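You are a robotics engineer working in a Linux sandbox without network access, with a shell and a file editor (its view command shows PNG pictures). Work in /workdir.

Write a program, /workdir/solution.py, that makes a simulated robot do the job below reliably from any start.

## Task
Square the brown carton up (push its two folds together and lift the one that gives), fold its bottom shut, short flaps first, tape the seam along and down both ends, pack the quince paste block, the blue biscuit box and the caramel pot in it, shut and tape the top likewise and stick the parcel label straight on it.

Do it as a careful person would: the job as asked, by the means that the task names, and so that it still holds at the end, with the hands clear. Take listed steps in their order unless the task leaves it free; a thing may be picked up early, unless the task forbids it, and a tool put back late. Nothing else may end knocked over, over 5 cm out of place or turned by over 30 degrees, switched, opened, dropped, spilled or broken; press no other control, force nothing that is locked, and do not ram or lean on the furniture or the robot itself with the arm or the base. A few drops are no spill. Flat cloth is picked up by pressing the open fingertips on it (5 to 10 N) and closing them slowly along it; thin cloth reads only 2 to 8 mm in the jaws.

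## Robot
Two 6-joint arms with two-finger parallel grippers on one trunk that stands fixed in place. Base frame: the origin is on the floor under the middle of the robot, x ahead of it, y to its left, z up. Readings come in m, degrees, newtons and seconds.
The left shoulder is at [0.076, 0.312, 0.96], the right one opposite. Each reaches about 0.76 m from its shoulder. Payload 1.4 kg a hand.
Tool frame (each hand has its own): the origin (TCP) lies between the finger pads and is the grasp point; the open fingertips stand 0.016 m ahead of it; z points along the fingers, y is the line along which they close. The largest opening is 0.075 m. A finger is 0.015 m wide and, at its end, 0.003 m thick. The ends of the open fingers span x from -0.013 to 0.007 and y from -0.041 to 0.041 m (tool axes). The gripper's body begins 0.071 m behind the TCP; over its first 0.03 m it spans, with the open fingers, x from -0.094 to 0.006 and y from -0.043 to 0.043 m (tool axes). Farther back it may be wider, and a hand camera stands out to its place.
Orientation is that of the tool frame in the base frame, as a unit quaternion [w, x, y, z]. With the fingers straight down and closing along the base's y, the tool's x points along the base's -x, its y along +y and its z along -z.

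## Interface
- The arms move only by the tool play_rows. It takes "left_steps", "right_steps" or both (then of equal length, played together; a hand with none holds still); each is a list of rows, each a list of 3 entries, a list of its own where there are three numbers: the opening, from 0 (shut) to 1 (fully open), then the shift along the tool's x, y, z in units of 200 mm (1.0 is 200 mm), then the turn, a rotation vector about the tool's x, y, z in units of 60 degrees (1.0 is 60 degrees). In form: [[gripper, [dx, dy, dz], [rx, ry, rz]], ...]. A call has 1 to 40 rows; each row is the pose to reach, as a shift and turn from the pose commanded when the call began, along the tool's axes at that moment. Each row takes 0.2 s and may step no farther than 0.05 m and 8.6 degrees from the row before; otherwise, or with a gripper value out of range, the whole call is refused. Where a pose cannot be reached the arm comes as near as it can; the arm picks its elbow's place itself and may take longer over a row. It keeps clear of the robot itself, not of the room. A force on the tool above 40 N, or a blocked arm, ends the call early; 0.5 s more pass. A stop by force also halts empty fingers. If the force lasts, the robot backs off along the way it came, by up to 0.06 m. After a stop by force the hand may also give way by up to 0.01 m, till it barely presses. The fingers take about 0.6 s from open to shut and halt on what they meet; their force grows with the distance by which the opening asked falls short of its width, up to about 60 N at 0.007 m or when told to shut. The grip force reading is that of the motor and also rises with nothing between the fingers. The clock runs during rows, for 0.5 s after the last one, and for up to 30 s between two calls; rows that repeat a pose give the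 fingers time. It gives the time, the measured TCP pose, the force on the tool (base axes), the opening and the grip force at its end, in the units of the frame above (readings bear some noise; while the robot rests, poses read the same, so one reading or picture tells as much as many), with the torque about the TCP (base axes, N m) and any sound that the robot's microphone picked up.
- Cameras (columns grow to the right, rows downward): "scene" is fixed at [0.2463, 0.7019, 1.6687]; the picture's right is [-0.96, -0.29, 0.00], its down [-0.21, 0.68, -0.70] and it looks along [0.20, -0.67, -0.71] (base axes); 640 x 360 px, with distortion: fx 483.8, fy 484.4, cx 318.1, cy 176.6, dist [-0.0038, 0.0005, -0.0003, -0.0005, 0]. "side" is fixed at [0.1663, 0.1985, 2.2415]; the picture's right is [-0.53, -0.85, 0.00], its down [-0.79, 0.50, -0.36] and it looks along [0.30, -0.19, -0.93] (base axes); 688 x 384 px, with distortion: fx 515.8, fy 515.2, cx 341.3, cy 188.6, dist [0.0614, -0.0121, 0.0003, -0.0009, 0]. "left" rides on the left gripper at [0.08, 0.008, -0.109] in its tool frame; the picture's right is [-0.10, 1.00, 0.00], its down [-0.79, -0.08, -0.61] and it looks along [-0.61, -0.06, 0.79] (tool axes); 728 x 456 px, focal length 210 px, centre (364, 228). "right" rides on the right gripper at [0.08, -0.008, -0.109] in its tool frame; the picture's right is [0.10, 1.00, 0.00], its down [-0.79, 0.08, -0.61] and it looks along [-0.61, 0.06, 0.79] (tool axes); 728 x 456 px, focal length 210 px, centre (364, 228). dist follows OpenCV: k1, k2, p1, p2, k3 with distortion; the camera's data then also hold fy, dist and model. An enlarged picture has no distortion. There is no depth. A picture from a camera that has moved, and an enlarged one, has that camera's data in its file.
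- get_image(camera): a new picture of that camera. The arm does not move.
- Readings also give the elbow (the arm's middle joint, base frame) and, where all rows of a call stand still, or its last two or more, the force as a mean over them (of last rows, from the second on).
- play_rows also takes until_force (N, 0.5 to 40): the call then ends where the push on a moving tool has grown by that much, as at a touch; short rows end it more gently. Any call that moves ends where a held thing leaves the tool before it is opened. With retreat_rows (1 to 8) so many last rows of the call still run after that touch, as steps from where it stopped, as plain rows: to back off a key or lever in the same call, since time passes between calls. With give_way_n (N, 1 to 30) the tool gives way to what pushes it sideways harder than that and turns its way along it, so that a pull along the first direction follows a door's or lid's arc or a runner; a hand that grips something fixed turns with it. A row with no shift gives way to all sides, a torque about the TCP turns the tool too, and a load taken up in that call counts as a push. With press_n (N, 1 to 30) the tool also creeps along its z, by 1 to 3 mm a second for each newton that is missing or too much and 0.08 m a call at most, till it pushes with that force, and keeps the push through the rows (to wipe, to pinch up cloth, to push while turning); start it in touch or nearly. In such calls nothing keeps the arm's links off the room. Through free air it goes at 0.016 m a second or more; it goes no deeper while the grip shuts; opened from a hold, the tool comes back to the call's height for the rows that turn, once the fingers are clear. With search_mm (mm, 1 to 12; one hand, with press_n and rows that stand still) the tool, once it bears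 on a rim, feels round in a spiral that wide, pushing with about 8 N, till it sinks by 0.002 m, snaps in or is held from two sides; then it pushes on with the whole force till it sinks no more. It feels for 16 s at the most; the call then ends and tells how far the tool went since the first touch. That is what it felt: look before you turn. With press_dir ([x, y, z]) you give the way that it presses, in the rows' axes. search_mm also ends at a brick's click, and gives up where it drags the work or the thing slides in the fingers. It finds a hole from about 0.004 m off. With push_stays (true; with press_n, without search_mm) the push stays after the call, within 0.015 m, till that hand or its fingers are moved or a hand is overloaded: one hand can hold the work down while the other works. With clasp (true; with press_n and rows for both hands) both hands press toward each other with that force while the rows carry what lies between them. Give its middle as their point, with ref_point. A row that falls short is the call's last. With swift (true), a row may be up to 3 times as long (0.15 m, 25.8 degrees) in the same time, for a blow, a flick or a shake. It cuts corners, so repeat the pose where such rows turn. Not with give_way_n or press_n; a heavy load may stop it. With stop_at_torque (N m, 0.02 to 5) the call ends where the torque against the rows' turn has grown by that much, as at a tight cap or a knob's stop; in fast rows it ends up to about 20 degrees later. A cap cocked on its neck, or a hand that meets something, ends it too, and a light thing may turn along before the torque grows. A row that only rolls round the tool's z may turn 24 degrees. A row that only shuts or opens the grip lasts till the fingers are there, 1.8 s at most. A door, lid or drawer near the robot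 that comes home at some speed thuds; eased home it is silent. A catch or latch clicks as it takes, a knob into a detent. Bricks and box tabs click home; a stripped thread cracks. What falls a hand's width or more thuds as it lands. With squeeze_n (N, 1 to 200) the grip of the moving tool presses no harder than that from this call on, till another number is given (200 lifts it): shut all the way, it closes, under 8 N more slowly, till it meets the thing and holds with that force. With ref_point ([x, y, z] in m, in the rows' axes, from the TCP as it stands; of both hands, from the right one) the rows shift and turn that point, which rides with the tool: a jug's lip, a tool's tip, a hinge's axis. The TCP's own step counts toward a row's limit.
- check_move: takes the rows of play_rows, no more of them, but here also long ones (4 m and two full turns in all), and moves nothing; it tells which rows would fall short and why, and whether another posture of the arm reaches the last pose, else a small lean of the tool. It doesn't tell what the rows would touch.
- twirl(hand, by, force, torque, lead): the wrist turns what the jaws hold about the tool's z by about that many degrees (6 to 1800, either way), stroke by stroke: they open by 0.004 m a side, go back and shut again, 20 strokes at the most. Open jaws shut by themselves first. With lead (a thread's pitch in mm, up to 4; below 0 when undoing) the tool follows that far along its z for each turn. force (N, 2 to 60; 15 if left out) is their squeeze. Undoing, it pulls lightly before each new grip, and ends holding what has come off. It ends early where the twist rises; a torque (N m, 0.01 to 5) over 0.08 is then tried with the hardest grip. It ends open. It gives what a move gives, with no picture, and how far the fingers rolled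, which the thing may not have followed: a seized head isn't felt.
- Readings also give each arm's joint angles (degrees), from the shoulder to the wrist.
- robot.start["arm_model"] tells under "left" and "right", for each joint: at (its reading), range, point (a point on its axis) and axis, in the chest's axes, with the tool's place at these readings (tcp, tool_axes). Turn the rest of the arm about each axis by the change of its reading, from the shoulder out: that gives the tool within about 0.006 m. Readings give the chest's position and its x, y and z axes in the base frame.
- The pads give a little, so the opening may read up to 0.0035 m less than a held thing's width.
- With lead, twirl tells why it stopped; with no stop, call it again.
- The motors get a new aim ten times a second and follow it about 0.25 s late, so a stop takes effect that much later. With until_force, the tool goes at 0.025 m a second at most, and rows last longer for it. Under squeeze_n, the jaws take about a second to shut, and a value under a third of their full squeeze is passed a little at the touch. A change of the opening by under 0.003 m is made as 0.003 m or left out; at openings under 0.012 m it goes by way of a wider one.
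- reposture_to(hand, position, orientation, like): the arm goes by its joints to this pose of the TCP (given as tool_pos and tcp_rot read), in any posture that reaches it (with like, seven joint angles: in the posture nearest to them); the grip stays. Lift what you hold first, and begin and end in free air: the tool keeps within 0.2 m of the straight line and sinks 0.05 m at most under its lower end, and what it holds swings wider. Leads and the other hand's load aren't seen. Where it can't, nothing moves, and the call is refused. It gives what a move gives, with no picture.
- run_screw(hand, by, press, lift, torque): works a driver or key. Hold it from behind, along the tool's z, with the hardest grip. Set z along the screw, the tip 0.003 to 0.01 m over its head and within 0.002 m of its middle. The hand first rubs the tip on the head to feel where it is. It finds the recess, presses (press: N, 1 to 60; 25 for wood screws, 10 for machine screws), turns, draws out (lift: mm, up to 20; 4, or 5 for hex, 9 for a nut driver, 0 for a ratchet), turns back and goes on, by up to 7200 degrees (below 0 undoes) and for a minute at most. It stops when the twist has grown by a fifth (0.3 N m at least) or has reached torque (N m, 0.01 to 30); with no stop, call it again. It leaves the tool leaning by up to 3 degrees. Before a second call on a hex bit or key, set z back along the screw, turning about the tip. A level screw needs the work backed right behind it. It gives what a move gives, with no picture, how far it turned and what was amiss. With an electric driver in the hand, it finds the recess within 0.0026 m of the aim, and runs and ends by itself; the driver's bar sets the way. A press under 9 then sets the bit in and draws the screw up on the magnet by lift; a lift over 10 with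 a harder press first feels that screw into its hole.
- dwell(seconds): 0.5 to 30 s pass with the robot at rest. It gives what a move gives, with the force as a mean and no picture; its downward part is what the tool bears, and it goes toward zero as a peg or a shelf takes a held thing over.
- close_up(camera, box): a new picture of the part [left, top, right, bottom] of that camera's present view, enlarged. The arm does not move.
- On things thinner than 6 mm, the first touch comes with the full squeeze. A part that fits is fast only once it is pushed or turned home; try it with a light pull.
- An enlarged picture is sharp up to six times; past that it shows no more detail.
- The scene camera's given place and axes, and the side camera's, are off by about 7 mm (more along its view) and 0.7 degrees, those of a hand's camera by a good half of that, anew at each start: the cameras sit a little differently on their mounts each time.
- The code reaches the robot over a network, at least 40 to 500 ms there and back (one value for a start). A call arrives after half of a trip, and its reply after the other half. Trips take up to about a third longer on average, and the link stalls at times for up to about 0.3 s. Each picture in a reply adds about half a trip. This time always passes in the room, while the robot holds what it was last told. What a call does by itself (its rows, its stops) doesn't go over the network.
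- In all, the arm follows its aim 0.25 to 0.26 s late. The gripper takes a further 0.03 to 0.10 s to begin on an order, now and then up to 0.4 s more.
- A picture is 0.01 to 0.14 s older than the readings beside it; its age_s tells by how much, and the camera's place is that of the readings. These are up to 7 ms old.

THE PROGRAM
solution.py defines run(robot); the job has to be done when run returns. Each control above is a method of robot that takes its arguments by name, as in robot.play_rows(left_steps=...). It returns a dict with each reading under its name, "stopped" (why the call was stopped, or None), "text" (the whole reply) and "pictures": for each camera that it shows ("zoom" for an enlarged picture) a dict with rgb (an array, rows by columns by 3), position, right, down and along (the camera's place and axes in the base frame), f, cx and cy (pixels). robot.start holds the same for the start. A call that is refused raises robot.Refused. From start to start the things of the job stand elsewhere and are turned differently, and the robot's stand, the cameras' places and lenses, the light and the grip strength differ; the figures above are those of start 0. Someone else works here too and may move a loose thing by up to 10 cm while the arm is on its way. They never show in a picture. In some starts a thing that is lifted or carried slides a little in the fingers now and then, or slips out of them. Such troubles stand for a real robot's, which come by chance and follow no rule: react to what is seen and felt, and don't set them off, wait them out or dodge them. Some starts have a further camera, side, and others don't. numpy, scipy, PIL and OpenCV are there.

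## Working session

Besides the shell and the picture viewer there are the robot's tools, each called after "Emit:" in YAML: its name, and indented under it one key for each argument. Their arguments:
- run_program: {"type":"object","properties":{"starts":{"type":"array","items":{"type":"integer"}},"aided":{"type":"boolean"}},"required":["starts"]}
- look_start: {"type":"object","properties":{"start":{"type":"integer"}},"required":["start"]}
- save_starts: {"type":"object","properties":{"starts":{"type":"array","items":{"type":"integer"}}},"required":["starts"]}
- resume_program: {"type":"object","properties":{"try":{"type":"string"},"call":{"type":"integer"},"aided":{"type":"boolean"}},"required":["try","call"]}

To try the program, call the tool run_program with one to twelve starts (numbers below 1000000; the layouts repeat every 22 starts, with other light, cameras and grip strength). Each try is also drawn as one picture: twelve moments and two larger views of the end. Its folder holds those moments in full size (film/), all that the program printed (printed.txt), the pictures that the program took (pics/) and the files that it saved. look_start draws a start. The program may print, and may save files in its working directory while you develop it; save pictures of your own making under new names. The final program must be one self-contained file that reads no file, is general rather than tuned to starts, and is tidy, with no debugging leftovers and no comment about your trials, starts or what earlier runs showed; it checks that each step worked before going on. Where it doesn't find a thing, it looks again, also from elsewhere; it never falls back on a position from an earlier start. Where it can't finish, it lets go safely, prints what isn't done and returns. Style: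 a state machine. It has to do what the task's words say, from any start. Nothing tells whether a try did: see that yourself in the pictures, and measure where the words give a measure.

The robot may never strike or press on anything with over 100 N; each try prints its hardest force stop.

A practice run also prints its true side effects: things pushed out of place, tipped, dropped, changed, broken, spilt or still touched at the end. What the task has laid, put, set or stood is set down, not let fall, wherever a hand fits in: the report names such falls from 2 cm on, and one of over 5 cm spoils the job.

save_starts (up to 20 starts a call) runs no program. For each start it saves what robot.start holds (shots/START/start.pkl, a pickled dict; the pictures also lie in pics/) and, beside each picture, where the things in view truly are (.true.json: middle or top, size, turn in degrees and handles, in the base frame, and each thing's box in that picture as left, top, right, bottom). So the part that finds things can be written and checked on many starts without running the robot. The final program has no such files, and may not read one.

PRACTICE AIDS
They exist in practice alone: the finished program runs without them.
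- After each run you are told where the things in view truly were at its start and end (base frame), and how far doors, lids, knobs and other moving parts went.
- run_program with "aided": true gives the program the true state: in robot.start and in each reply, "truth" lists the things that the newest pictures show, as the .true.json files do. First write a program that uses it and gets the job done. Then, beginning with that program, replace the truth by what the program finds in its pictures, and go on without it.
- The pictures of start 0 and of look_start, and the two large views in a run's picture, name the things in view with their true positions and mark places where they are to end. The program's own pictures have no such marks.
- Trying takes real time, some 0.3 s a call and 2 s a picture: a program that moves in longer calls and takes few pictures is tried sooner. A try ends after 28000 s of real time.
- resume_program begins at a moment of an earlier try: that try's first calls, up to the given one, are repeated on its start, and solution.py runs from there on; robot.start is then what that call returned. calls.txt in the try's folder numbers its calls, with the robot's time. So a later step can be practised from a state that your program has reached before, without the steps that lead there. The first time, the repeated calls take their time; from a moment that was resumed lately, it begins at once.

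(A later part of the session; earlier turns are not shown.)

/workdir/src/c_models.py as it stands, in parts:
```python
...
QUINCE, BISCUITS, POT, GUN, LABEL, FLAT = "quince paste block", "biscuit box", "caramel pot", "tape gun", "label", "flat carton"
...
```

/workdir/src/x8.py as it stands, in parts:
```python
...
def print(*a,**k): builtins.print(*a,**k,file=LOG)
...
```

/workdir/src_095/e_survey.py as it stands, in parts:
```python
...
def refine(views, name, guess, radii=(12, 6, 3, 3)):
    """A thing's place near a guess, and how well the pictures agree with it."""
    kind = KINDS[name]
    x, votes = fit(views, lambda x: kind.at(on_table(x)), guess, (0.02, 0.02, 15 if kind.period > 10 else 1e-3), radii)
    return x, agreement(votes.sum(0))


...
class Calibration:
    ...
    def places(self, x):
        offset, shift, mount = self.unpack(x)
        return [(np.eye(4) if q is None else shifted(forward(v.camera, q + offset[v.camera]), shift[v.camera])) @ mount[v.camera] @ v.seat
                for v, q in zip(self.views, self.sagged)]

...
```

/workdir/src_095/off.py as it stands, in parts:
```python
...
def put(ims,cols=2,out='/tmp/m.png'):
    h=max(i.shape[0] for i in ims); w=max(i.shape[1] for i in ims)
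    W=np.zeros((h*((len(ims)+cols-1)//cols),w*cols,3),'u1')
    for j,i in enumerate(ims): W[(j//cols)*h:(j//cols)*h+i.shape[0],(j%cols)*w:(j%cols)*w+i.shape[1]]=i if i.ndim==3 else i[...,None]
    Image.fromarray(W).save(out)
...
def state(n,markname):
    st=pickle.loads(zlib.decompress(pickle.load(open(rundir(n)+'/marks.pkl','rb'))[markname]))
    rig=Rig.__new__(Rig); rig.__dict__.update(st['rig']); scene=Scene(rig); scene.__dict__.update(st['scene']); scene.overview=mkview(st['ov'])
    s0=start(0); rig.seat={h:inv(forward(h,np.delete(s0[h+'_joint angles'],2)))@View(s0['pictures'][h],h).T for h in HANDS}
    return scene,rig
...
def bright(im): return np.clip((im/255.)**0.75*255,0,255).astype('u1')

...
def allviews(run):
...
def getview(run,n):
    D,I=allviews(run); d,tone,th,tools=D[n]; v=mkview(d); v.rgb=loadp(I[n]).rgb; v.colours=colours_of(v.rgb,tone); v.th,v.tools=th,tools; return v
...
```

```bash
cd /workdir/src; cat k_pack.py l_label.py; cat /tmp/h.py
```

```text
# ================================================================ turning the carton over and packing it

PACKING = {POT: (-0.066, 0.0), BISCUITS: (0.032, 0.0), QUINCE: (0.032, 0.042)}   # in this order: place along the seam, height above the floor


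def sideways(hand, tip, inward, camera, tilt):
    """The pose whose fingers point inward and down by the tilt, as far as the wrist can swing."""
    T = at_point(tip, aim(inward, camera))
    for _ in range(3):
        ahead = unit((apply(T, WRIST_IN_TOOL) - arm_base(hand)) * (1, 1, 0))
        share = max(inward @ ahead, 0.12)
        z = math.sqrt(1 - share ** 2) * side_of(hand) * cross(ahead, Z) + share * ahead - max(math.tan(math.radians(tilt)), 0.3 * share) * Z
        T = at_point(tip, aim(z, camera), vec(-0.003, 0, 0.016))
    return T


def clasping(rig, width):
    """What gives both hands' commands for the long walls on either side of a frame F in the carton."""
    def clasp(F, roll, tilt, push=6.0, gap=0.0):
        stage = {}
        for h in HANDS:
            out = side_of(h) * F[:3, 1]
            T = sideways(h, F[:3, 3] + (SHORT / 2 + CARD + gap) * out, -out, F[:3, :3] @ rot(Y, roll) @ X, tilt)
            stage[h] = rig.order(h, shifted(T, abs(T[:3, 1] @ out) * width / 2 * out), push * (0.08 * Z - out))
        return stage
    return clasp


def cramped(rig, stage):
    """Whether the right wrist would come too near to the robot's body."""
    return clearance(pose(chain("right", rig.motors("right", stage["right"]))[0][3]), vec((0, 0, 0, 0.042)), [ROBOT_BODY]) < 0


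def turn_over(scene):
    """Clasps the carton by its long walls, rolls it over in the air and sets it on its taped bottom."""
    rig, W, depth, width = scene.rig, scene.rim(), 0.066, 0.045
    clasp, x = clasping(rig, width), packing_spot(scene)[0] + 0.01
    along = next((a for a in (0, 0.007, 0.014, 0.021) if not cramped(rig, clasp(W @ pose((a, 0, -depth)), 0, 7, 0, 0.022))), 0.028)
    first, high, last = W @ pose((along, 0, -depth)), pose((0.43, 0, TABLE + 0.185)), pose((x - along, -0.07, TABLE + depth + CARD))
    arrive(scene, {h: width for h in HANDS}, **clasp(first, 0, 7, 0, 0.022))
    rig.go(clasp(first, 0, 7, 0), clasp(first, 0, 7), step=0.008)
    rig.go(*[clasp(shifted(blend(first, high, s), 0.015 * sind(180 * s) * Z), 0, 7 - 7 * s) for s in np.linspace(0.1, 1, 10)], step=0.015)
    rig.go(*[clasp(high, roll, 0) for roll in range(10, 181, 10)], turn=6)
    rig.go(*[clasp(blend(high, shifted(last, 0.02 * Z), s), 180, 20 * s) for s in np.linspace(0.2, 1, 5)], step=0.015)
    rig.go(clasp(shifted(last, -0.003 * Z), 180, 20), step=0.006)
    rig.go(clasp(last, 180, 20, 0), clasp(last, 180, 20, 0, 0.025), step=0.008)
    rig.go(clasp(shifted(last, 0.17 * Z), 180, 30, 0, 0.04))
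    scene.box, scene.legs = vec(x, -0.07, 0, scene.box[3], *UPRIGHT), False


def shove(scene, spot):
    """Slides the folded carton to a spot between both hands."""
    rig, W, clasp = scene.rig, scene.rim(), clasping(scene.rig, 0.075)
    holds = [pose((along, 0, -0.06 if scene.legs else -0.022)) for along in (0, 0.02, 0.04)]
    hold = next((F for F in holds if not cramped(rig, clasp(W @ F, 90, 50, 0, 0.02))), holds[-1])
    way = [T @ hold for T in (W, *slide_way(scene, spot))]
    arrive(scene, {h: 0.075 for h in HANDS}, **clasp(way[0], 90, 50, 0, 0.02))
    rig.go(clasp(way[0], 90, 50, 0), *[clasp(F, 90, 50) for F in way], clasp(way[-1], 90, 50, 0), clasp(way[-1], 90, 50, 0, 0.02), step=0.01)
    rig.go(clasp(shifted(way[-1], 0.13 * Z), 90, 50, 0, 0.03))
    scene.box[:3] = spot


def shift_open_carton(scene, spot):
    """Slides the open carton to a spot by the middle of a long flap."""
    rig = scene.rig
    carry_by_flap(scene, spot, pose((0.01, 0.072, 0.052), lean_axes(30, 0, 180)))
    rig.jaws(right=0.03)
    rig.move("right", rig.eased("right", rig.cmd["right"] @ pose(-0.075 * Z)))


def take_again(scene, name, G):
    """Takes hold of a thing that has fallen into the carton, if the hand has room there; returns its frame or None."""
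    rig, W, view = scene.rig, scene.rim(), scene.rig.look("left")
    walls = [block(W, middle, size) for s in (-1, 1) for middle, size in (((0, s * (SHORT / 2 + 0.01), -0.015), (LONG, 0.02, HIGH + FLAP)),
                                                                          ((s * (LONG / 2 + 0.01), 0, -HIGH / 2), (0.02, SHORT, HIGH)))]
    play = (vec(LONG, SHORT) - KINDS[name].size[:2]) / 2 + 0.004
    frames = [W @ placed(0, 0, 2 * CARD - HIGH + level, yaw) for level in {0, PACKING[name][1]} for yaw in ([0] if name == POT else range(-48, 49, 4))]
    shifts = (np.arange(-play[0], play[0], 0.003), np.arange(-play[1], play[1], 0.0025), (0,))
    shift, plain, S = max(((*best_shift(view, [KINDS[name].face], F, shifts, 0), F) for F in frames), key=lambda found: found[1])
    S = S @ pose(shift)
    way = [shifted(S @ G, up * Z) for up in (0.1, 0.05, 0.03, 0)]
    print('   inside', fm(1000 * (inv(W) @ S)[:3, 3]), '%.0f %.2f' % (heading((inv(W) @ S)[:3, 0]), plain), true_slide(rig, name, S))
    if plain < 0.62 or rig.room("left", S @ G) < 1 or min(clearance(T, OPEN_HAND, walls) for T in way) < -0.004:
        return None
    rig.move("left", *[rig.eased("left", T) for T in way[:3]], step=0.015)
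    rig.settle(left=way[2])
    rig.move("left", shifted(rig.cmd["left"], -0.03 * Z), step=0.01)
    rig.jaws(GOODS_SQUEEZE, left=0)
    return S


def pack(scene, name):
    """Sets a thing down at its place in the carton; it comes from the table, or from where it has fallen in."""
    rig, (along, level), G = scene.rig, PACKING[name], goods_grip(name, PACKING_TILT[name])
    E = scene.rim() @ pose((along, 0, 2 * CARD - HIGH + level))

    def above(height):
        """The hand's pose with the thing so high over its place; higher up it keeps nearer to the middle."""
        return rig.eased("left", E @ pose((-along * np.interp(height + level, (0.02, 0.12), (0, 0.45)), 0, height)) @ G)
    over = above(0.19 - level)
    if name in scene.places:
        S, _ = take_goods(scene, name, lambda place: next(iter(grasps(rig, name, place, [PACKING_TILT[name]], surroundings(scene, name))), None))
        rig.travel(carrying=True, left=[*[rig.eased("left", shifted(S @ G, up * Z)) for up in (0.04, 0.12, 0.2)], over])
        scene.confirm_carton(["left"])
        G = present_grip(rig, name, G)
        rig.move("left", above(0.17 - level), above(0.125 - level), above(0.075 - level), above(0.018), step=0.015, carrying=True)
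    else:
        rig.travel({"left": 0.075}, left=[rig.eased("left", shifted(over, 0.06 * Z)), over])
        S = take_again(scene, name, G)
        if S is None:
            return print(f"The {name} stays as it has fallen into the carton.")
        rig.move("left", rig.eased("left", shifted(S @ G, (E[2, 3] - S[2, 3] + 0.04) * Z)), above(0.04), above(0.018), step=0.015, carrying=True)
    rig.settle(left=above(0.018))
    rig.move("left", shifted(rig.cmd["left"], -0.021 * Z), step=0.008)
    print('   down', fm(1000 * (inv(E) @ rig.tool("left") @ inv(G))[:3, 3]))
    if rig.opening("left") < KINDS[name].size[1] / 2:
        raise Trouble(f"the {name} has slipped out")
    if (inv(E) @ rig.tool("left") @ inv(G))[2, 3] > 0.016:
        raise Trouble(f"the {name} doesn't go down into the carton")
    scene.put_back["left"] = None
    scene.places.pop(name, None)
    rig.jaws(left=0.072)
    rig.move("left", above(0.05), above(0.125 - level), over, step=0.02)


# ================================================================ the label
# In the label's own frame, whose x runs from the end that overhangs the feeder to the other.

LABEL_ON_TOP = pose((0, 0.025, CARD / 2))
PINCHING_HAND = hand_balls(0.035)


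def label_pinch(hand, swing, pitch):
    """The hand with one finger over the label's end and one under it."""
    return at_point((-0.041, 0, 0), aim(toward(swing, pitch), side_of(hand) * toward(swing + 90)))


def on_feeder(scene):
    place = scene.places[LABEL]
    return placed(place[0], place[1], TABLE + 0.075, wrap(place[2], 180))


def label_grasp(scene, spot):
    """How to bring the label to the carton at a spot, as (hand, swing, pitch); the other hand needs the carton on its own side."""
    rig, L, W = scene.rig, on_feeder(scene), rim_frame(spot, False)
    hand, carton = HANDS[int(spot[1] > 0)], block(W, (0, 0, -HIGH / 2), (LONG + 2 * CARD, SHORT + 2 * CARD, HIGH + CARD))
    for swing, pitch in itertools.product((0, 8, -8, 16, -16), (10, 20)):
        P = L @ label_pinch(hand, swing, pitch)
        if (min(rig.room(hand, T) for T in (P, W @ LABEL_ON_TOP @ label_pinch(hand, swing, 15))) > 1
                and min(clearance(P @ pose(-back * Z), PINCHING_HAND, [carton, TABLE_TOP]) for back in (0, 0.02, 0.04)) > 0.01):
            return hand, swing, pitch
    return None


def labelling_spot(scene):
    """Where the carton leaves room for the hand that takes the label; best where it stands."""
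    spots = [scene.box[:3], vec(0.48, -0.21, -10), vec(0.46, 0.14, 8), vec(0.48, 0.19, 10)]
    return next((spot for spot in spots if label_grasp(scene, spot)), spots[-1])


def on_label(scene, hand, x, y, z, force=0.0):
    """The command that has the fingertips over a point of the label on the carton, from the hand's own side."""
    return scene.rig.order(hand, scene.rim() @ LABEL_ON_TOP @ over_seam(x, y, z, -70 * side_of(hand), 55), -force * Z, STRAIGHT_EDGE)


def stick_label(scene):
    """One hand draws the label off its feeder and lays it on the carton; the other presses it down."""
    rig, W = scene.rig, scene.rim() @ LABEL_ON_TOP
    way = label_grasp(scene, scene.box)
    if way is None:
        raise Trouble("the label is out of reach")
    hand, swing, pitch = way
    other, L, G = HANDS[hand == "left"], on_feeder(scene), label_pinch(*way)

    def holding(frame, x, z, pitch=pitch):
        return rig.eased(hand, frame @ shifted(label_pinch(hand, swing, pitch), vec(x, 0, z)))

    def pressing(z, force=0.0, aside=0.0):
        return on_label(scene, other, 0.026, aside * side_of(other), z, force)
    before = L @ G @ pose(-0.04 * Z)
    rig.travel({hand: 0.035}, **{hand: [rig.eased(hand, shifted(before, up * Z)) for up in (0.14, 0.07)]})
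    scene.confirm(LABEL, hand)
    rig.move(hand, before, step=0.02)
    rig.settle(**{hand: before})
    rig.move(hand, L @ G, step=0.01)
    rig.settle(**{hand: L @ G})
    rig.jaws(20, **{hand: 0})
    rig.move(hand, holding(L, -0.004, 0.012), holding(L, -0.02, 0.045), holding(L, -0.04, 0.135), step=0.012, carrying=True)
    rig.move(hand, holding(W, 0.012, 0.11, 10), holding(W, 0.012, 0.07, 10), carrying=True)
    rig.settle(**{hand: holding(W, 0.012, 0.07, 10)})
    if refine([rig.zoom(scene.overview, L[:3, 3], 0.12)], LABEL, scene.places[LABEL])[1] > 0.6:
        raise Trouble("the label is still on its feeder")
    rig.move(hand, holding(W, 0.008, 0.035, 10), holding(W, 0, 0.012, 15), step=0.006)
    rig.settle(**{hand: holding(W, 0, 0.012, 15)})
    rig.travel({other: 0.03}, **{other: [pressing(0.1), pressing(0.03)]})
    rig.settle(**{other: pressing(0.03)})
    rig.move(other, pressing(0), pressing(0, 8), step=0.008)
    rig.jaws(**{hand: 0.012})
    rig.move(hand, holding(W, -0.02, 0.012, 15), holding(W, -0.05, 0.018, 15), holding(W, -0.06, 0.1, 15), step=0.008)
    rig.move(other, pressing(0.012), pressing(0.05), pressing(0.13, aside=0.14), step=0.015)
    scene.home(hand)


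def smooth_label(scene):
    """Presses the label on all over."""
    rig = scene.rig
    rig.travel({"left": 0.03}, left=[on_label(scene, "left", 0, 0, z) for z in (0.12, 0.04)])
    scene.confirm_carton(["left"])
    rig.move("left", *[on_label(scene, "left", x, y, z, force) for x, y in ((-0.028, 0), (-0.028, 0.022), (0.026, 0.022), (0.026, -0.022), (-0.028, -0.022))
                       for z, force in ((0.014, 0), (0, 8), (0.014, 0))], on_label(scene, "left", 0, 0, 0.08), step=0.01)


def label_on_top(scene, views):
    """Whether the pictures show the label on the carton."""
    W, sheet = scene.rim() @ LABEL_ON_TOP, KINDS[LABEL].bodies[0]
    x, votes = fit(views, lambda x: [([apply(W @ placed(x[0], x[1], -0.075, x[2]), sheet)], (WHITE,), (CARDBOARD, AMBER, OTHER))],
                   np.zeros(3), (0.02, 0.02, 15), (20, 12, 6, 3))
    print('   label', fm(x * (1000, 1000, 1), 1), '%.2f' % agreement(votes[0]))
    return agreement(votes[0]) > 0.6
exec(open('/workdir/src/off.py').read())
for n,(r,mk) in layouts().items():
    scene,rig=state(r,mk)
    for g in GOODS: scene.places.pop(g,None)
    scene.legs=False; scene.box=vec(*packing_spot(scene),90,*ONE_FOLDED)
    import io,contextlib
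    with contextlib.redirect_stdout(io.StringIO()): sp=taping_spot(scene)
    W=rim_frame(sp,False); B=scene.obstacles(GUN)
    gaps=[clearance(W@gun_at(.14,-.045,80),GUN_BALLS,B),clearance(W,CARTON_BALLS,B),min(clearance(T,CARTON_BALLS,B) for T in slide_way(scene,sp))]
    scene.box=vec(*sp,90,*SHUT); ls=labelling_spot(scene); out=''
    if norm(ls-sp)>0:
        cl=clasping(rig,.075); way=[T@pose((0,0,-.022)) for T in (W,*slide_way(scene,ls))]
        out='way%.0f'%(1000*min(clearance(T,CARTON_BALLS,B) for T in slide_way(scene,ls)))+' hand%.0f'%(1000*min(clearance(T,OPEN_HAND,scene.obstacles()+[TABLE_TOP]) for F in way for T in cl(F,90,50,0,.02).values()))+' skew%.0f'%max(abs(90-math.degrees(math.acos(T[:3,1]@F[:3,1]))) for F in way for T in cl(F,90,50,0).values())+' sup%.0f'%(1000*scene.support(ls))
    print(n,fm(scene.places[LABEL]*(1000,1000,1)),fm(sp*(1000,1000,1)),fm(1000*vec(*gaps)),'%.0f'%rig.comfort("left", W @ on_left_flap(90), W @ over_seam(-0.055, 0, 0, -12, 50)),label_grasp(scene,ls),fm(ls*(1000,1000,1)) if out else '',out)
```

```bash
cd /workdir/src; cat h_square.py i_flaps.py
```

```text
# ================================================================ squaring the carton up


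def drag_flat(scene):
    """Slides the flat carton to the opening spot under the fingertips of both hands."""
    rig, start, goal = scene.rig, scene.tube, opening_spot(scene)
    corner = vec(goal[0], min(start[1] + 0.02, goal[1]), *goal[2:])

    def hands(x, up=0.0, force=None):
        tips = {h: apply(on_table(x), (0, y, 0.01 + up)) for h, y in (("left", 0.135), ("right", -0.1))}
        return {h: rig.order(h, at_point(p, aim(toward(heading(p - arm_base(h)), 62), -Z)), force) for h, p in tips.items()}
    rig.travel({h: 0 for h in HANDS}, **hands(start, 0.08))
    scene.confirm_carton(HANDS)
    way = [hands(a + s * (b - a), 0, min(4, 100 * s * norm((b - a)[:2])) * toward(heading(b - a)) - 7 * Z)
           for a, b in ((start, corner), (corner, goal)) for s in np.linspace(0, 1, 4)]
    rig.go(hands(start), *way, hands(goal), hands(goal, 0.08), step=0.015)
    scene.tube = goal


def square_up(scene):
    """Pushes the folds together, lifts the right one, and leans the tube so far past square that it springs back to square."""
    rig, F = scene.rig, on_table(scene.tube)
    ex, ey, rest = F[:3, 0], F[:3, 1], 2 if scene.tube[3] < 2.8 else scene.tube[3] + 0.5
    left_fold, hinge = apply(F, (0, 0.175, 0)), apply(F, (0, -0.035, CARD))

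    def leaning(degrees):
        return aim(sind(degrees) * ey - cosd(degrees) * Z, -ex)

    def corner(a):
        return hinge + SHORT * (sind(a) * Z - cosd(a) * ey)

    def notch(a, width, behind):
        """The upper fingertip lies on the top wall and the lower one behind the corner."""
        return at_point(corner(a) + behind * ey + CARD * Z, leaning(np.interp(a, (95, 135), (36, 8))), vec(0, width / 2, 0.016))

    def pushing(a, width, ahead, down):
        return {"left": rig.order("left", L, -ahead * ey - 4 * Z), "right": rig.order("right", notch(a, width, min(0.037, 1.24 * width)), ahead * ey - down * Z)}

    def held_fold():
        return apply(rig.tool("left"), (0, 0.003, 0.016)) - 0.003 * ey

    def reached(width):
        """The corner's angle, from the length of the diagonal between the hands."""
        span = apply(rig.tool("right"), (0, width / 2, 0.016)) - min(0.037, 1.24 * width) * ey - CARD * Z - held_fold()
        return math.degrees(math.acos(np.clip(((span @ ey) ** 2 + span[2] ** 2 - LONG ** 2 - SHORT ** 2) / (2 * LONG * SHORT), -1, 1)))

    def beside(gap, up):
        return {"left": shifted(L, gap * ey + up * Z), "right": shifted(R, -gap * ey + up * Z)}

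    def lifting(push, up, down=-0.5):
        return {"left": rig.order("left", L, -push * ey - 4 * Z),
                "right": rig.order("right", shifted(R, up * Z + (SHORT - math.sqrt(SHORT ** 2 - up ** 2)) * ey), push * ey - down * Z)}

    def apart():
        return norm(apply(rig.tool("right"), TIP) - held_fold())

    narrow = (corner(rest)[2] + 0.001 - TABLE) / sind(36) - 0.006   # one finger slides on the table, the other meets the fold
    L = at_point(left_fold + 0.003 * ey, leaning(-36), vec(0, 0.003, 0.016))
    R = at_point(corner(rest) + 0.002 * ey, leaning(36), vec(0, narrow / 2 + 0.003, 0.016))
    rig.travel({"left": 0, "right": narrow}, **beside(0.02, 0.05))
    scene.confirm_carton(HANDS)
    rig.go(beside(0.02, -0.008), step=0.008)
    L, R = (shifted(T, (rig.tool(h) - T)[2, 3] * Z) for h, T in zip(HANDS, (L, R)))
    rig.go(lifting(2, 0, 3), lifting(7, 0, 3), step=0.006)
    L, R = (shifted(T, apply(rig.tool(h), TIP) - apply(T, TIP)) for h, T in zip(HANDS, (L, R)))
    flat = apart()
    print('   flat %.1f' % (1000 * flat))
    for push in (15, 20, 25):
        rig.go(lifting(9, 0.001), lifting(push, 0.006), lifting(push, 0.014), step=0.005)
        rig.go(lifting(push, 0.026), lifting(push - 3, 0.04), step=0.004)
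        print('   gave %.1f' % (1000 * (flat - apart())))
        if flat - apart() > 0.0025:
            break
    if not 0.0025 < flat - apart() < 0.035:
        rig.go(lifting(4, 0), lifting(0, 0), step=0.008)
        raise Trouble("the folds don't give")
    rig.go(lifting(9, 0.06), lifting(7, 0.08), pushing(48, narrow, 6, 1.5), step=0.006)
    print('   lifted %.0f'%reached(narrow))
    if not 25 < reached(narrow) < 56:
        raise Trouble("the tube doesn't open between the hands")
    hinge = hinge + ey * ((held_fold() - hinge) @ ey - LONG)
    rig.go(*[{**pushing(a, width, ahead, down), "width": {"right": width}} for a, width, ahead, down in
             ((54, 0.028, 6, 3), (70, 0.035, 5, 3.5), (82, 0.041, 4.5, 5))], step=0.008)
    print('   85: %.0f'%reached(0.041))
    L = turned(L, ex, -9, apply(L, TIP))
    for ahead in (5, 6.5, 8, 10):
        rig.go(pushing(101, 0.05, ahead, 1.2 * ahead), step=0.008, widths={"right": 0.05})
        print('   101: %.0f'%reached(0.05))
        if reached(0.05) > 96:
            break
    else:
        raise Trouble("the tube doesn't go past square")
    hinge = hinge + ey * ((held_fold() - hinge) @ ey - LONG)
    rig.go(pushing(101, 0.05, 3, 15), step=0.01)
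    L = rig.tool("left")
    rig.move("left", shifted(L, 0.02 * ey + 0.015 * Z), shifted(L, 0.06 * ey + 0.06 * Z), shifted(L, 0.08 * ey + 0.16 * Z))

    def pressing(a, down, ahead=0.0):
        return rig.order("right", notch(a, 0.075, 0.037), ahead * ey - down * Z)
    rig.move("right", *[pressing(a, np.interp(a, (95, 110, 140), (15, 11, 6)), np.interp(a, (95, 110), (3, 0))) for a in np.linspace(105, 138, 6)],
             step=0.01, width=0.075)
    rig.wait(20)
    rig.move("right", *[pressing(a, 3) for a in np.linspace(130, 92, 6)], shifted(pressing(92, 0), 0.06 * Z), step=0.01)
    scene.tube = vec(*scene.tube[:3], 90)


def stand_up(scene):
    """Takes the tube by its upper bottom flap and stands it bottom up on the packing spot."""
    rig, square = scene.rig, scene.tube[3]
    C = on_table(scene.tube) @ FLAT_TO_TUBE
    hinge = flap_frame("back", "bottom", 0, square)[0]
    E = pose((*packing_spot(scene)[:2], TABLE + FLAP + HIGH / 2), rot(Y, 90)) @ pose((0, -hinge[1] / 2, 0))
    corners = np.concatenate(panels(np.eye(4), square, {}))

    def hand(s, clear, approach):
        F = pose(blend(C, E, s)[:3, 3], rot(Z, -s * s * scene.tube[2]) @ C[:3, :3] @ rot(Y, 90 * s))
        F = shifted(F, (TABLE + clear - apply(F, corners)[:, 2].min()) * Z)
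        G = pose(hinge - 0.037 * X - 0.015 * Y, aim(toward(approach), cross(toward(approach), Z)))
        return F @ turned(G, Y, max(18 - 90 * s, sind(90 * s) - 8 * cosd(90 * s)), hinge)
    approach = max(range(33, 43, 3), key=lambda a: rig.comfort("right", hand(0, -0.012, a) @ pose(-0.07 * Z), *[hand(s, 0.02, a) for s in (0, 0.3, 0.6, 1)]))
    P = hand(0, 0, approach)
    A = shifted(P, -0.012 * Z)
    before = rig.eased("right", A @ pose(-0.08 * Z))
    rig.travel({"right": 0.045}, right=[shifted(before, 0.12 * Z), before])
    scene.confirm_carton(["right"])
    rig.move("right", A, step=0.015)
    rig.settle(right=A)
    rig.jaws(15, right=0)
    if rig.opening("right") < 0.001:
        raise Trouble("the flap is not in the jaws")
    rig.move("right", P, *[hand(s, 0.025, approach) for s in np.linspace(0.1, 1, 10)], step=0.02, turn=6, carrying=True)
    rig.move("right", hand(1, 0.005, approach), hand(1, -0.003, approach), step=0.008)
    scene.tube, scene.box = None, vec(*packing_spot(scene), square, *UPRIGHT)
    rig.jaws(right=0.03)
    rig.move("right", rig.eased("right", rig.cmd["right"] @ pose(-0.085 * Z)))


# ================================================================ folding the flaps
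# All in the rim frame. A flap's angle is 0 upright and 90 shut; let go, it springs back by nearly half.

HOOKING_TIP = STRAIGHT_EDGE + 0.018 * Y


def lean_axes(along, across, camera):
    """Fingers that point down, leaning along and across the seam, with the camera at this heading."""
    return aim(vec(math.tan(math.radians(along)), math.tan(math.radians(across)), -1), toward(camera))


def flap_normal(out, a):
    return cosd(a) * out + sind(a) * Z


def on_flap(out, a, along, off=0.0):
    """A point off the outer face of the flap on the side `out`, so far along from its hinge."""
    hinge = out * (LONG + CARD) / 2 - 0.004 * Z if out[0] else out * (SHORT + CARD) / 2
    return hinge + along * (cosd(a) * Z - sind(a) * out) + (CARD / 2 + off) * flap_normal(out, a)


def from_end(hand, lean):
    s = side_of(hand)
    return rot(X, -lean) @ aim((-s * sind(60), 0, -cosd(60)), s * X)


def arrive(scene, widths, **poses):
    """Brings the hands down to their poses, making sure on the way that the carton is still in its place."""
    rig = scene.rig
    rig.travel(widths, **{h: [rig.eased(h, shifted(T, up * Z)) for up in (0.1, 0.06)] for h, T in poses.items()})
    scene.confirm_carton(list(poses))
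    poses = {h: rig.eased(h, T) for h, T in poses.items()}
    rig.go(poses, step=0.015)
    rig.settle(**poses)


def bend_outward(scene, flaps, most, forces):
    """Each hand pushes a flap outward, against the other's push; flaps gives for each its side, its angle and the hand's axes."""
    rig, W = scene.rig, scene.rim()

    def bending(share, off=0.0, force=0.0, up=0.0):
        stage = {}
        for h, (out, first, R) in flaps.items():
            a = first - share * (first + most)
            T = at_point(on_flap(out, a, 0.054, -0.009 - off) + up * Z, R)
            stage[h] = rig.order(h, W @ T, force * W[:3, :3] @ flap_normal(out, a - 12 * sind(2 * a)))
        return stage
    arrive(scene, {h: 0 for h in HANDS}, **bending(0, 0.02))
    rig.go(*[bending(s, 0, np.interp(s, (0, 0.2, 1), forces)) for s in np.linspace(0, 1, 7)], step=0.008)
    rig.go(bending(0.8), bending(0.45), bending(0.35, 0.005, up=0.07), step=0.012)


def spread_long_flaps(scene):
    """A long flap that leans inward would bar the short ones' way."""
    bend_outward(scene, {"left": (-Y, scene.box[4], lean_axes(-42, 0, 0)), "right": (Y, scene.box[6], lean_axes(42, 0, 180))}, 25, (2, 3, 4))
    scene.box[[4, 6]] = -3


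def flare_short_flaps(scene):
    """Makes room for the hand that packs."""
    bend_outward(scene, {h: (side_of(h) * X, scene.box[6 - side_of(h)], lean_axes(-17 * side_of(h), -20, 90 + 16 * side_of(h))) for h in HANDS},
                 78, (2, 4, 5))
    scene.box[[5, 7]] = -34


def fold_short_flaps(scene):
    """The inner finger of each hand folds a short flap; the jaws end astride the far long flap."""
    rig, W = scene.rig, scene.rim()
    first = {"left": scene.box[5], "right": scene.box[7]}

    def folding(share, off=0.0, push=1.0):
        stage = {}
        for h in HANDS:
            out, R, a = side_of(h) * X, from_end(h, 15), first[h] + share * (105 - first[h])
            point = vec(np.interp(a, (20, 60), (-0.011, 0.006)), np.sign(R[1, 1]) * 0.039, 0.016)
            T = W @ at_point(on_flap(out, a, np.interp(a, (0, 30, 90), (0.052, 0.058, 0.048)), off) - 0.034 * Y, R, point)
            force = push * np.interp(a, (first[h], first[h] + 15, 105), (2, 4.5, 5.5))
            stage[h] = rig.order(h, T, -force * W[:3, :3] @ flap_normal(out, a - 15 * sind(2 * min(a, 90))), point)
        return stage
    arrive(scene, {h: 0.075 for h in HANDS}, **folding(0, 0.02, 0))
    rig.go(*map(folding, np.linspace(0, 1, 10)), step=0.008, turn=4, squeeze_n=20)
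    heights = [apply(inv(W) @ rig.tool(h), STRAIGHT_EDGE)[2] for h in HANDS]
    print('   shorts', fm(1000 * np.array(heights)))
    if max(heights) > 0.03:
        raise Trouble("a short flap doesn't go down")


def half_folded(scene):
    """Whether the far long flap already keeps the short ones down."""
    return scene.box[4] > 14 and min(scene.box[[5, 7]]) > 70


def fold_first_flaps(scene):
    """Folds the short flaps, leans the far long flap over them, hands it over to the left fingers and presses it shut."""
    rig, W = scene.rig, scene.rim()

    def astride(hand, lean, up, x=0.06, force=0.0):
        p = -Y * (SHORT + CARD) / 2 + side_of(hand) * x * X + up * (rot(X, -lean) @ Z)
        return rig.order(hand, W @ at_point(p, from_end(hand, lean), STRAIGHT_EDGE), -force * Z)

    def pressing(a, force=0.0, width=0.022, lean=-6):
        """One fingertip lies on the flap, the other is hooked behind its edge; a steep flap jams unless they lean along with it."""
        R = rot(X, -lean) @ aim((-1, 0, -1), X)
        point = vec(0.006, -np.sign(R[1, 1]) * width / 2, 0.016)
        return rig.order("left", W @ at_point(on_flap(-Y, a, 0.05) + 0.03 * X, R, point), force * (0.3 * cosd(a) * W[:3, 1] - Z), point)
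    if half_folded(scene):
        arrive(scene, {h: 0.04 for h in HANDS}, **{h: astride(h, scene.box[4], 0.085) for h in HANDS})
    else:
        fold_short_flaps(scene)
    rig.go(*[{**{h: astride(h, lean, up, force=5) for h in HANDS}, "width": {h: width for h in HANDS}}
             for lean, up, width in ((max(28, scene.box[4]), -0.006, 0.035), (48, 0, 0.016))], step=0.008, turn=4)
    rig.move("right", astride("right", 52, 0.004, force=6), width=0, step=0.008, squeeze_n=25)
    rig.jaws(right=0)
    if rig.opening("right") < 0.001:
        raise Trouble("the long flap is not in the jaws")
    rig.move("left", astride("left", 46, 0.022, 0.065), astride("left", 44, 0.04, 0.135), width=0.02, step=0.01)
    over = shifted(pressing(46, 0, 0.036), 0.012 * Z)
    rig.move("left", shifted(astride("left", 30, 0.045, 0.135), 0.04 * Z), shifted(over, 0.03 * Z), over, width=0.036, step=0.02)
    rig.settle(left=over)
    rig.go({"left": pressing(48, 2, 0.036)}, {"left": pressing(50, 3), "width": {"left": 0.022}}, {"left": pressing(52, 9)}, step=0.006)
    rig.jaws(right=0.02)
    rig.move("right", astride("right", 52, 0.045, 0.135), shifted(astride("right", 40, 0.045, 0.14), 0.05 * Z), step=0.01)
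    if apply(inv(W) @ rig.tool("left"), STRAIGHT_EDGE)[2] < -0.008:
        raise Trouble("the fingers have slid off the long flap")
    rig.go(*[{"left": pressing(a, force, width, lean), "width": {"left": width}} for a, force, width, lean in
             ((60, 9, 0.022, 4), (72, 9, 0.022, 17), (80, 10, 0.03, 12), (90, 14, 0.03, -3))], step=0.008, turn=4)
    rig.wait(3)
    rig.move("left", pressing(85, 0, 0.036), pressing(55, 0, 0.036), shifted(pressing(45, 0, 0.036), 0.06 * Z), width=0.036, step=0.012)
    scene.box[4:] = ONE_FOLDED


def flap_pinch(a):
    """The right hand's pose on the left long flap, which leans by this angle."""
    return turned(pose((-0.085, 0.072, 0.04), lean_axes(40, 0, 180)), X, a, vec(0, 0.072, 0))


def on_left_flap(a, lean=0.0):
    """The left hand over that flap: one fingertip lies on it, the other is hooked behind its edge."""
    return at_point(on_flap(Y, a, 0.05) + 0.01 * X, rot(X, lean) @ aim(toward(-35, 47), -Z), HOOKING_TIP)


def slide_way(scene, spot):
    """The carton's poses on its way to a spot; it stays near the robot as long as it can."""
    here, change = scene.box[:3], spot - scene.box[:3]
    return [rim_frame(here + change * (s ** 4 if change[0] > 0 else s, s, s), scene.legs) for s in np.linspace(0.1, 1, 10)]


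def carry_by_flap(scene, spot, G):
    """Slides and turns the carton to a spot with the grip G on the upright long flap on its left, and keeps hold of that."""
    rig, W, goal = scene.rig, scene.rim(), rim_frame(spot, scene.legs)
    before = rig.eased("right", W @ G @ pose(-0.075 * Z))
    rig.travel({"right": 0.04}, right=[rig.eased("right", shifted(before, 0.05 * Z)), before])
    scene.confirm_carton(["right"])
    rig.move("right", W @ G, step=0.015)
    rig.settle(right=W @ G)
    rig.jaws(40, right=0)
    if rig.opening("right") < 0.001:
        raise Trouble("the flap is not in the jaws")
    rig.move("right", *[T @ G for T in slide_way(scene, spot)], step=0.02, turn=6, carrying=True)
    rig.settle(right=goal @ G)
    scene.box = vec(*spot, *scene.box[3:])


def fold_second_long_flap(scene):
    """Leans the flap that the right hand holds, hands it over to the left fingers and presses it shut."""
    rig, W = scene.rig, scene.rim()

    def pressing(a, force=0.0, lean=-10.0, up=0.0):
        return rig.order("left", shifted(W @ on_left_flap(a, lean), up * Z), -force * Z, HOOKING_TIP)
    rig.move("right", *[rig.order("right", W @ flap_pinch(a), -min(8, 4 + a / 8) * Z) for a in np.linspace(scene.box[6], 42, 6)], step=0.01, turn=4)
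    slid = apply(rig.tool("right") @ inv(flap_pinch(0)), on_flap(Y, 0, 0.05)) - apply(W, on_flap(Y, 41, 0.05))
    print('slid', fm(1000 * slid))
    W = shifted(W, (slid @ W[:3, 1]) * W[:3, 1])
    over = pressing(41, up=slid[2] + 0.016)
    rig.travel({"left": 0.036}, left=[rig.eased("left", shifted(over, 0.06 * Z - 0.03 * W[:3, 0] + 0.03 * W[:3, 1])), over])
    rig.settle(left=over)
    rig.move("left", pressing(41, 2), pressing(45, 10), step=0.008)
    rig.move("right", W @ flap_pinch(42), step=0.01)
    rig.jaws(right=0.014)
    rig.move("right", *[rig.eased("right", W @ shifted(flap_pinch(41), d)) for d in (vec(-0.025, -0.004, 0.008), vec(-0.06, -0.015, 0.025), vec(-0.06, -0.05, 0.07))], step=0.012)
    rig.move("left", pressing(52, 10, -2), pressing(63, 9, 8), pressing(76, 9, 5), pressing(90, 13, 0), step=0.008, turn=4)
    rig.wait(3)
    rig.move("left", pressing(85, 0, 0), pressing(55, 0, 0), pressing(45, 0, 0, 0.06), step=0.012)
    scene.box[4:] = FOLDED
```

```bash
cd /workdir/runs; cat 097_start58/log.txt | cut -c1-220 | head -70
```

```text
   B(393,179,-1)e(-3,2,1) Q(584,158,-8)e(-2,2,-0) C(627,-89,-0)e(-3,2,-0)
MARK clear37 t45
   carry b (550,335,180) 0.02
   grip b (-0,1,-0) 0.79 T(3,12,2)tilt1
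   carry q (410,335,180) 0.02
   grip q (-4,1,-0) 0.88 T(-9,5,1)tilt1
   draw (0.70,-0.48,-0.53) (0.57,0.82,0.00)

   at trouble L p(330,270,1054) e(1,-1,-2) 0.4d F(1,-0,0) o14.9 | R p(316,-331,1096) e(1,1,1) 0.3d F(0,-0,1) o0.0
 T: sq2.0  p(475,-180,814) x(1.00,0.00,0.00) y(-0.00,1.00,-0.00)
clear: the caramel pot has moved
MARK recover90 t117
   C(627,-89,0)e(-3,2,-0) B(548,326,179)e(-2,2,-0) Q(417,333,180)e(-2,2,-0)
   tube (472,-247,-0,2) e (-3,3,-0,0) tilt0 a0.97
MARK clear112 t129
   draw (0.70,-0.48,-0.53) (0.57,0.82,-0.00)

   at trouble L p(330,271,1059) e(1,-1,2) 0.4d F(-0,-1,-0) o15.2 | R p(319,-330,1096) e(3,2,0) 0.3d F(0,0,1) o15.0
 T: sq2.0  p(475,-180,814) x(1.00,0.00,0.00) y(-0.00,1.00,-0.00)
clear: the caramel pot has moved
MARK recover129 t152
   C(627,-89,0)e(-3,2,-0) B(548,326,179)e(-2,2,-0) Q(417,333,180)e(-2,2,-0)
   tube (472,-247,-0,2) e (-3,3,-0,0) tilt0 a0.97
MARK clear151 t164
   draw (0.70,-0.48,-0.53) (0.57,0.82,0.00)

   at trouble L p(328,271,1057) e(-2,-1,1) 0.4d F(1,-0,0) o15.3 | R p(316,-331,1096) e(1,1,1) 0.2d F(1,0,0) o30.0
 T: sq2.0  p(475,-180,814) x(1.00,0.00,0.00) y(-0.00,1.00,-0.00)
clear: the caramel pot has moved
MARK recover168 t188
   C(627,-89,0)e(-3,2,-0) B(548,326,179)e(-2,2,-0) Q(417,333,180)e(-2,2,-0)
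   tube (472,-247,-0,2) e (-3,3,-0,0) tilt0 a0.97
MARK clear190 t200
   draw (0.70,-0.48,-0.53) (0.57,0.82,0.00)

   at trouble L p(331,272,1057) e(1,1,1) 0.1d F(-0,0,1) o14.3 | R p(316,-332,1095) e(0,-1,-0) 0.4d F(0,-0,1) o45.0
 T: sq2.0  p(475,-180,814) x(1.00,0.00,0.00) y(-0.00,1.00,-0.00)
clear: the caramel pot has moved
MARK recover207 t223
   C(626,-89,0)e(-4,2,-0) B(548,326,179)e(-2,2,-0) Q(417,334,180)e(-2,3,-0)
   tube (472,-247,-0,2) e (-3,3,-0,0) tilt0 a0.97
MARK clear229 t235
   draw (0.70,-0.48,-0.53) (0.57,0.82,0.00)

   at trouble L p(334,270,1059) e(4,-2,3) 0.4d F(1,-0,0) o13.3 | R p(315,-331,1096) e(0,1,1) 0.3d F(1,-1,2) o60.0
 T: sq2.0  p(475,-180,814) x(1.00,0.00,0.00) y(-0.00,1.00,-0.00)
clear: the caramel pot has moved
MARK recover246 t259
   C(627,-89,0)e(-3,2,-0) B(548,326,179)e(-2,2,-0) Q(417,334,180)e(-2,3,-0)
   tube (472,-247,-0,2) e (-3,3,-0,0) tilt0 a0.97
MARK clear268 t270
   draw (0.70,-0.48,-0.53) (0.57,0.82,0.00)

   at trouble L p(326,270,1056) e(-4,-2,-1) 0.3d F(1,-0,0) o13.3 | R p(317,-332,1096) e(2,-1,0) 0.2d F(0,-1,1) o75.0
 T: sq2.0  p(475,-180,814) x(1.00,0.00,0.00) y(-0.00,1.00,-0.00)
clear: the caramel pot has moved
MARK recover285 t294
   C(627,-89,0)e(-3,2,-0) B(547,326,179)e(-3,2,-0) Q(417,334,180)e(-2,3,-0)
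   tube (472,-247,-0,2) e (-3,4,-0,0) tilt0 a0.97
Given up at 'clear'. Not done: squared, bottom taped, caramel pot packed, biscuit box packed, quince paste block packed, top taped, labelled.
```

```bash
cd /workdir/runs; sed -n 78,92p 097_start58/calls.txt | cut -c1-150; ls 097_start58/pics | sed -n 35,60p; cat /workdir/src/v.py; cat /workdir/src/off.py
```

```text
78 103.9 s get_image
79 104.3 s get_image
80 104.6 s get_image
81 105.0 s get_image
82 106.1 s play_rows
83 106.3 s get_image
84 108.2 s dwell
85 109.1 s reposture_to
86 110.5 s play_rows
87 112.6 s play_rows
88 113.6 s reposture_to
89 114.7 s play_rows
90 116.8 s play_rows
91 118.0 s play_rows
92 118.2 s get_image
024_left.json
024_left.png
027_scene.json
027_scene.png
028_right.json
028_right.png
029_left.json
029_left.png
030_side.json
030_side.png
033_right.json
033_right.png
034_left.json
034_left.png
036_right.json
036_right.png
037_left.json
037_left.png
040_right.json
040_right.png
041_left.json
041_left.png
045_left.json
045_left.png
049_left.json
049_left.png
exec(open('/workdir/src/off.py').read())
# usage: v.py run:start name[:idx] ...   (t-files are cropped round the carton)
d=rundir(sys.argv[1]); ims=[]
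for a in sys.argv[2:]:
    n,*k=a.split(':'); V,th=pickle.load(open(f'{d}/{n}.pkl','rb'))
    for i in ([int(c) for c in k[0]] if k else range(len(V))):
        v=mkview(V[i]); im=v.rgb
        if n[0]=='t':
            c=v.project(th['brown carton']['centre']); x0=int(np.clip(c[0]-130,0,im.shape[1]-260)); y0=int(np.clip(c[1]-95,0,im.shape[0]-160)); im=im[y0:y0+160,x0:x0+260]
        ims.append(cv2.resize(np.clip((im/255.)**0.75*255,0,255).astype('u1'),(560,340),interpolation=cv2.INTER_CUBIC))
put(ims,2)
import os,pickle,json,glob,sys
for p in sorted(glob.glob('/workdir/src/?_*.py'))+['/workdir/src/devtools.py']: exec(compile(open(p).read(),p,'exec'))
def start(i): return pickle.load(open(f'/workdir/shots/{i}/start.pkl','rb'))
def true0(i):
    th={}
    for f in glob.glob(f'/workdir/shots/{i%22}/pics/*.true.json')+glob.glob(f'/workdir/shots/{i%22+22}/pics/*.true.json'):
        for t in json.load(open(f))['things']: th.setdefault(t['name'],t)
    return th
def rundir(n):
    a=str(n).split(':'); return glob.glob(f'/workdir/runs/{int(a[0]):03d}_'+('start'+a[1] if len(a)>1 else '*'))[0]
def loadv(n,name):
    b=rundir(n)+'/'+name
    v=View.__new__(View); v.camera='scene'; v.__dict__.update(pickle.load(open(b+'.pkl','rb'))); v.rgb=np.array(Image.open(b+'.png').convert('RGB')); return v
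def loadp(path):
    d=json.load(open(path.replace('.png','.json'))); d['rgb']=np.array(Image.open(path).convert('RGB')); return View(d,path.split('_')[-1][:-4])
def ortho(v,origin,ex,ey,xr,yr,res,grid=0.02):
    """image columns along ex, rows along -ey"""
    xs=np.arange(xr[0],xr[1],res); ys=np.arange(yr[1],yr[0],-res)
    P=np.asarray(origin)+xs[None,:,None]*ex+ys[:,None,None]*ey
    uv=v.project(P).astype('f4'); im=cv2.remap(v.rgb,uv[...,0],uv[...,1],cv2.INTER_LINEAR)
    im=np.clip((im/255.)**0.7*255*1.15,0,255).astype('u1')
    if grid:
        for g in np.arange(math.ceil(xr[0]/grid),xr[1]/grid):
            c=int(round((g*grid-xr[0])/res))
            if c<im.shape[1]: im[::5,c]=(255,255,0); cv2.putText(im,'%d'%round(g*grid*1000),(c+1,10),0,0.35,(255,255,255),1)
        for g in np.arange(math.ceil(yr[0]/grid),yr[1]/grid):
            r=int(round((yr[1]-g*grid)/res))
            if r<im.shape[0]: im[r,::5]=(255,255,0); cv2.putText(im,'%d'%round(g*grid*1000),(1,r-1),0,0.35,(255,255,255),1)
    return im
def put(ims,cols=2,out='/tmp/m.png'):
    h=max(i.shape[0] for i in ims); w=max(i.shape[1] for i in ims)
    W=np.zeros((h*((len(ims)+cols-1)//cols),w*cols,3),'u1')
    for j,i in enumerate(ims): W[(j//cols)*h:(j//cols)*h+i.shape[0],(j%cols)*w:(j%cols)*w+i.shape[1]]=i if i.ndim==3 else i[...,None]
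    Image.fromarray(W).save(out)
def mkview(d):
    v=View.__new__(View); v.__dict__.update(d); return v
def survey(n):
    V,th=pickle.load(open(rundir(n)+'/survey.pkl','rb')); return [mkview(d) for d in V],th
def line(im,v,P,col,closed=True):
    P=np.asarray(P)
    if (apply(inv(v.T),P)[:,2]>0.03).all(): cv2.polylines(im,[np.int32(np.clip(v.project(P),-3000,3000)*16)],closed,col,1,cv2.LINE_AA,4)
def draw_truth(v,th):
    im=v.rgb.copy()
    for n,t in th.items():
        if 'carton' in n or 'size' not in t or 'gun' in n or 'feeder' in n: continue
        s=vec(*t['size'])/2; R=rot(Z,t['yaw']); c=np.array(t['centre'])
        line(im,v,[c+R@(s*(a,b,1)) for a,b in ((1,1),(1,-1),(-1,-1),(-1,1))],(0,255,0))
    C,sq,fl=true_carton(th)
    for w,e in FLAPS:
        if w in ('back','left') or sq>20:
            h,a,d,n,wd=flap_frame(w,e,fl.get((w,e),0),sq); line(im,v,apply(C,[h+a*wd/2,h+a*wd/2+d*FLAP,h-a*wd/2+d*FLAP,h-a*wd/2]),(255,255,0))
    return im
def state(n,markname):
    st=pickle.loads(zlib.decompress(pickle.load(open(rundir(n)+'/marks.pkl','rb'))[markname]))
    rig=Rig.__new__(Rig); rig.__dict__.update(st['rig']); scene=Scene(rig); scene.__dict__.update(st['scene']); scene.overview=mkview(st['ov'])
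    s0=start(0); rig.seat={h:inv(forward(h,np.delete(s0[h+'_joint angles'],2)))@View(s0['pictures'][h],h).T for h in HANDS}
    return scene,rig
def rebuild(rig,path,camera=None):
    v=loadp(path); cam=v.camera=camera or v.camera; zoomed='zoom' in path
    if cam in HANDS:
        v.seat=rig.seat[cam]; v.joints=inverse(cam,v.T@inv(v.seat)); v.T=rig.true_pose(cam,v.joints)@rig.mount[cam]@v.seat
    else: v.T=rig.mount[cam]@v.seat
    v.colours=colours_of(v.rgb,np.median(rig.table_tones[cam],axis=0) if hasattr(rig,'table_tones') else rig.table_tone[cam]); return v
def pics(n,cam): return sorted(glob.glob(f'{rundir(n)}/pics/*_{cam}.png'))
def drawn(v,bodies,cls=False):
    im=PAL[v.colours].copy() if cls else v.rgb.copy(); o=outline(v,v.T,bodies)
    if o:
        for p in o[3]: cv2.circle(im,tuple(np.int32(np.round(p))),1,(0,255,0),-1)
    return im
def shot_index(run):
    calls=[l.split() for l in open(rundir(run)+'/calls.txt') if l[0].isdigit()]
    ns=[int(c[0]) for c in calls if c[-1] in ('get_image','close_up')]
    fs=sorted((p for p in glob.glob(rundir(run)+'/pics/*.png') if not os.path.basename(p).startswith('000_')),key=lambda p:int(os.path.basename(p).split('_')[0]))
    return dict(zip(ns[len(ns)-len(fs):],fs))
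def shot(rig,run,call):
    p=shot_index(run)[call]; return rebuild(rig,p,'scene' if 'zoom' in p else None)
def bright(im): return np.clip((im/255.)**0.75*255,0,255).astype('u1')

_AV={}
def allviews(run):
    if run not in _AV:
        D={}; f=open(rundir(run)+'/views.pkl','rb')
        try:
            while True: r=pickle.load(f); D[r[0]]=r[1:]
        except EOFError: pass
        fs=sorted((p for p in glob.glob(rundir(run)+'/pics/*.png') if not os.path.basename(p).startswith('000_')),key=lambda p:int(os.path.basename(p).split('_')[0]))
        _AV[run]=D,shot_index(run)
    return _AV[run]
def getview(run,n):
    D,I=allviews(run); d,tone,th,tools=D[n]; v=mkview(d); v.rgb=loadp(I[n]).rgb; v.colours=colours_of(v.rgb,tone); v.th,v.tools=th,tools; return v
def layouts():
    out={}
    for d in sorted(glob.glob('/workdir/runs/*_start*')):
        r,s=os.path.basename(d).split('_start')
        if int(r)<77 or not os.path.exists(d+'/marks.pkl'): continue
        m=[k for k in pickle.load(open(d+'/marks.pkl','rb')) if k.startswith('clear3')]
        if m: out[int(s)%22]=(r+':'+s,m[0])
    return dict(sorted(out.items()))
```

```bash
cd /workdir/src; cat > /tmp/a.py <<'E'
exec(open('/workdir/src/off.py').read())
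scene,rig=state('97:58','clear112')
D,I=allviews('97:58')
ns=[n for n in D if 112<n<120]; print(ns,[I[n].split('/')[-1] for n in ns])
V=[getview('97:58',n) for n in ns[:2]]
p=scene.places[POT]
print(refine(V,POT,p),refine(V[:1],POT,p),refine(V[1:],POT,p))
put([bright(v.rgb) for v in V])
E
python3 /tmp/a.py; sed -n '/^def refine/,/^def best_shift/p' d_vision.py
```

```text
[114, 115, 117, 118, 119] ['131_zoom.png', '132_left.png', '134_scene.png', '135_right.png', '136_left.png']
(array([ 0.6291, -0.0888, -0.    ]), np.float64(0.20863309352517986)) (array([ 0.6289, -0.0885, -0.    ]), np.float64(0.5952380952380952)) (array([ 0.6397, -0.0814,  0.    ]), np.float64(0.5625))
```

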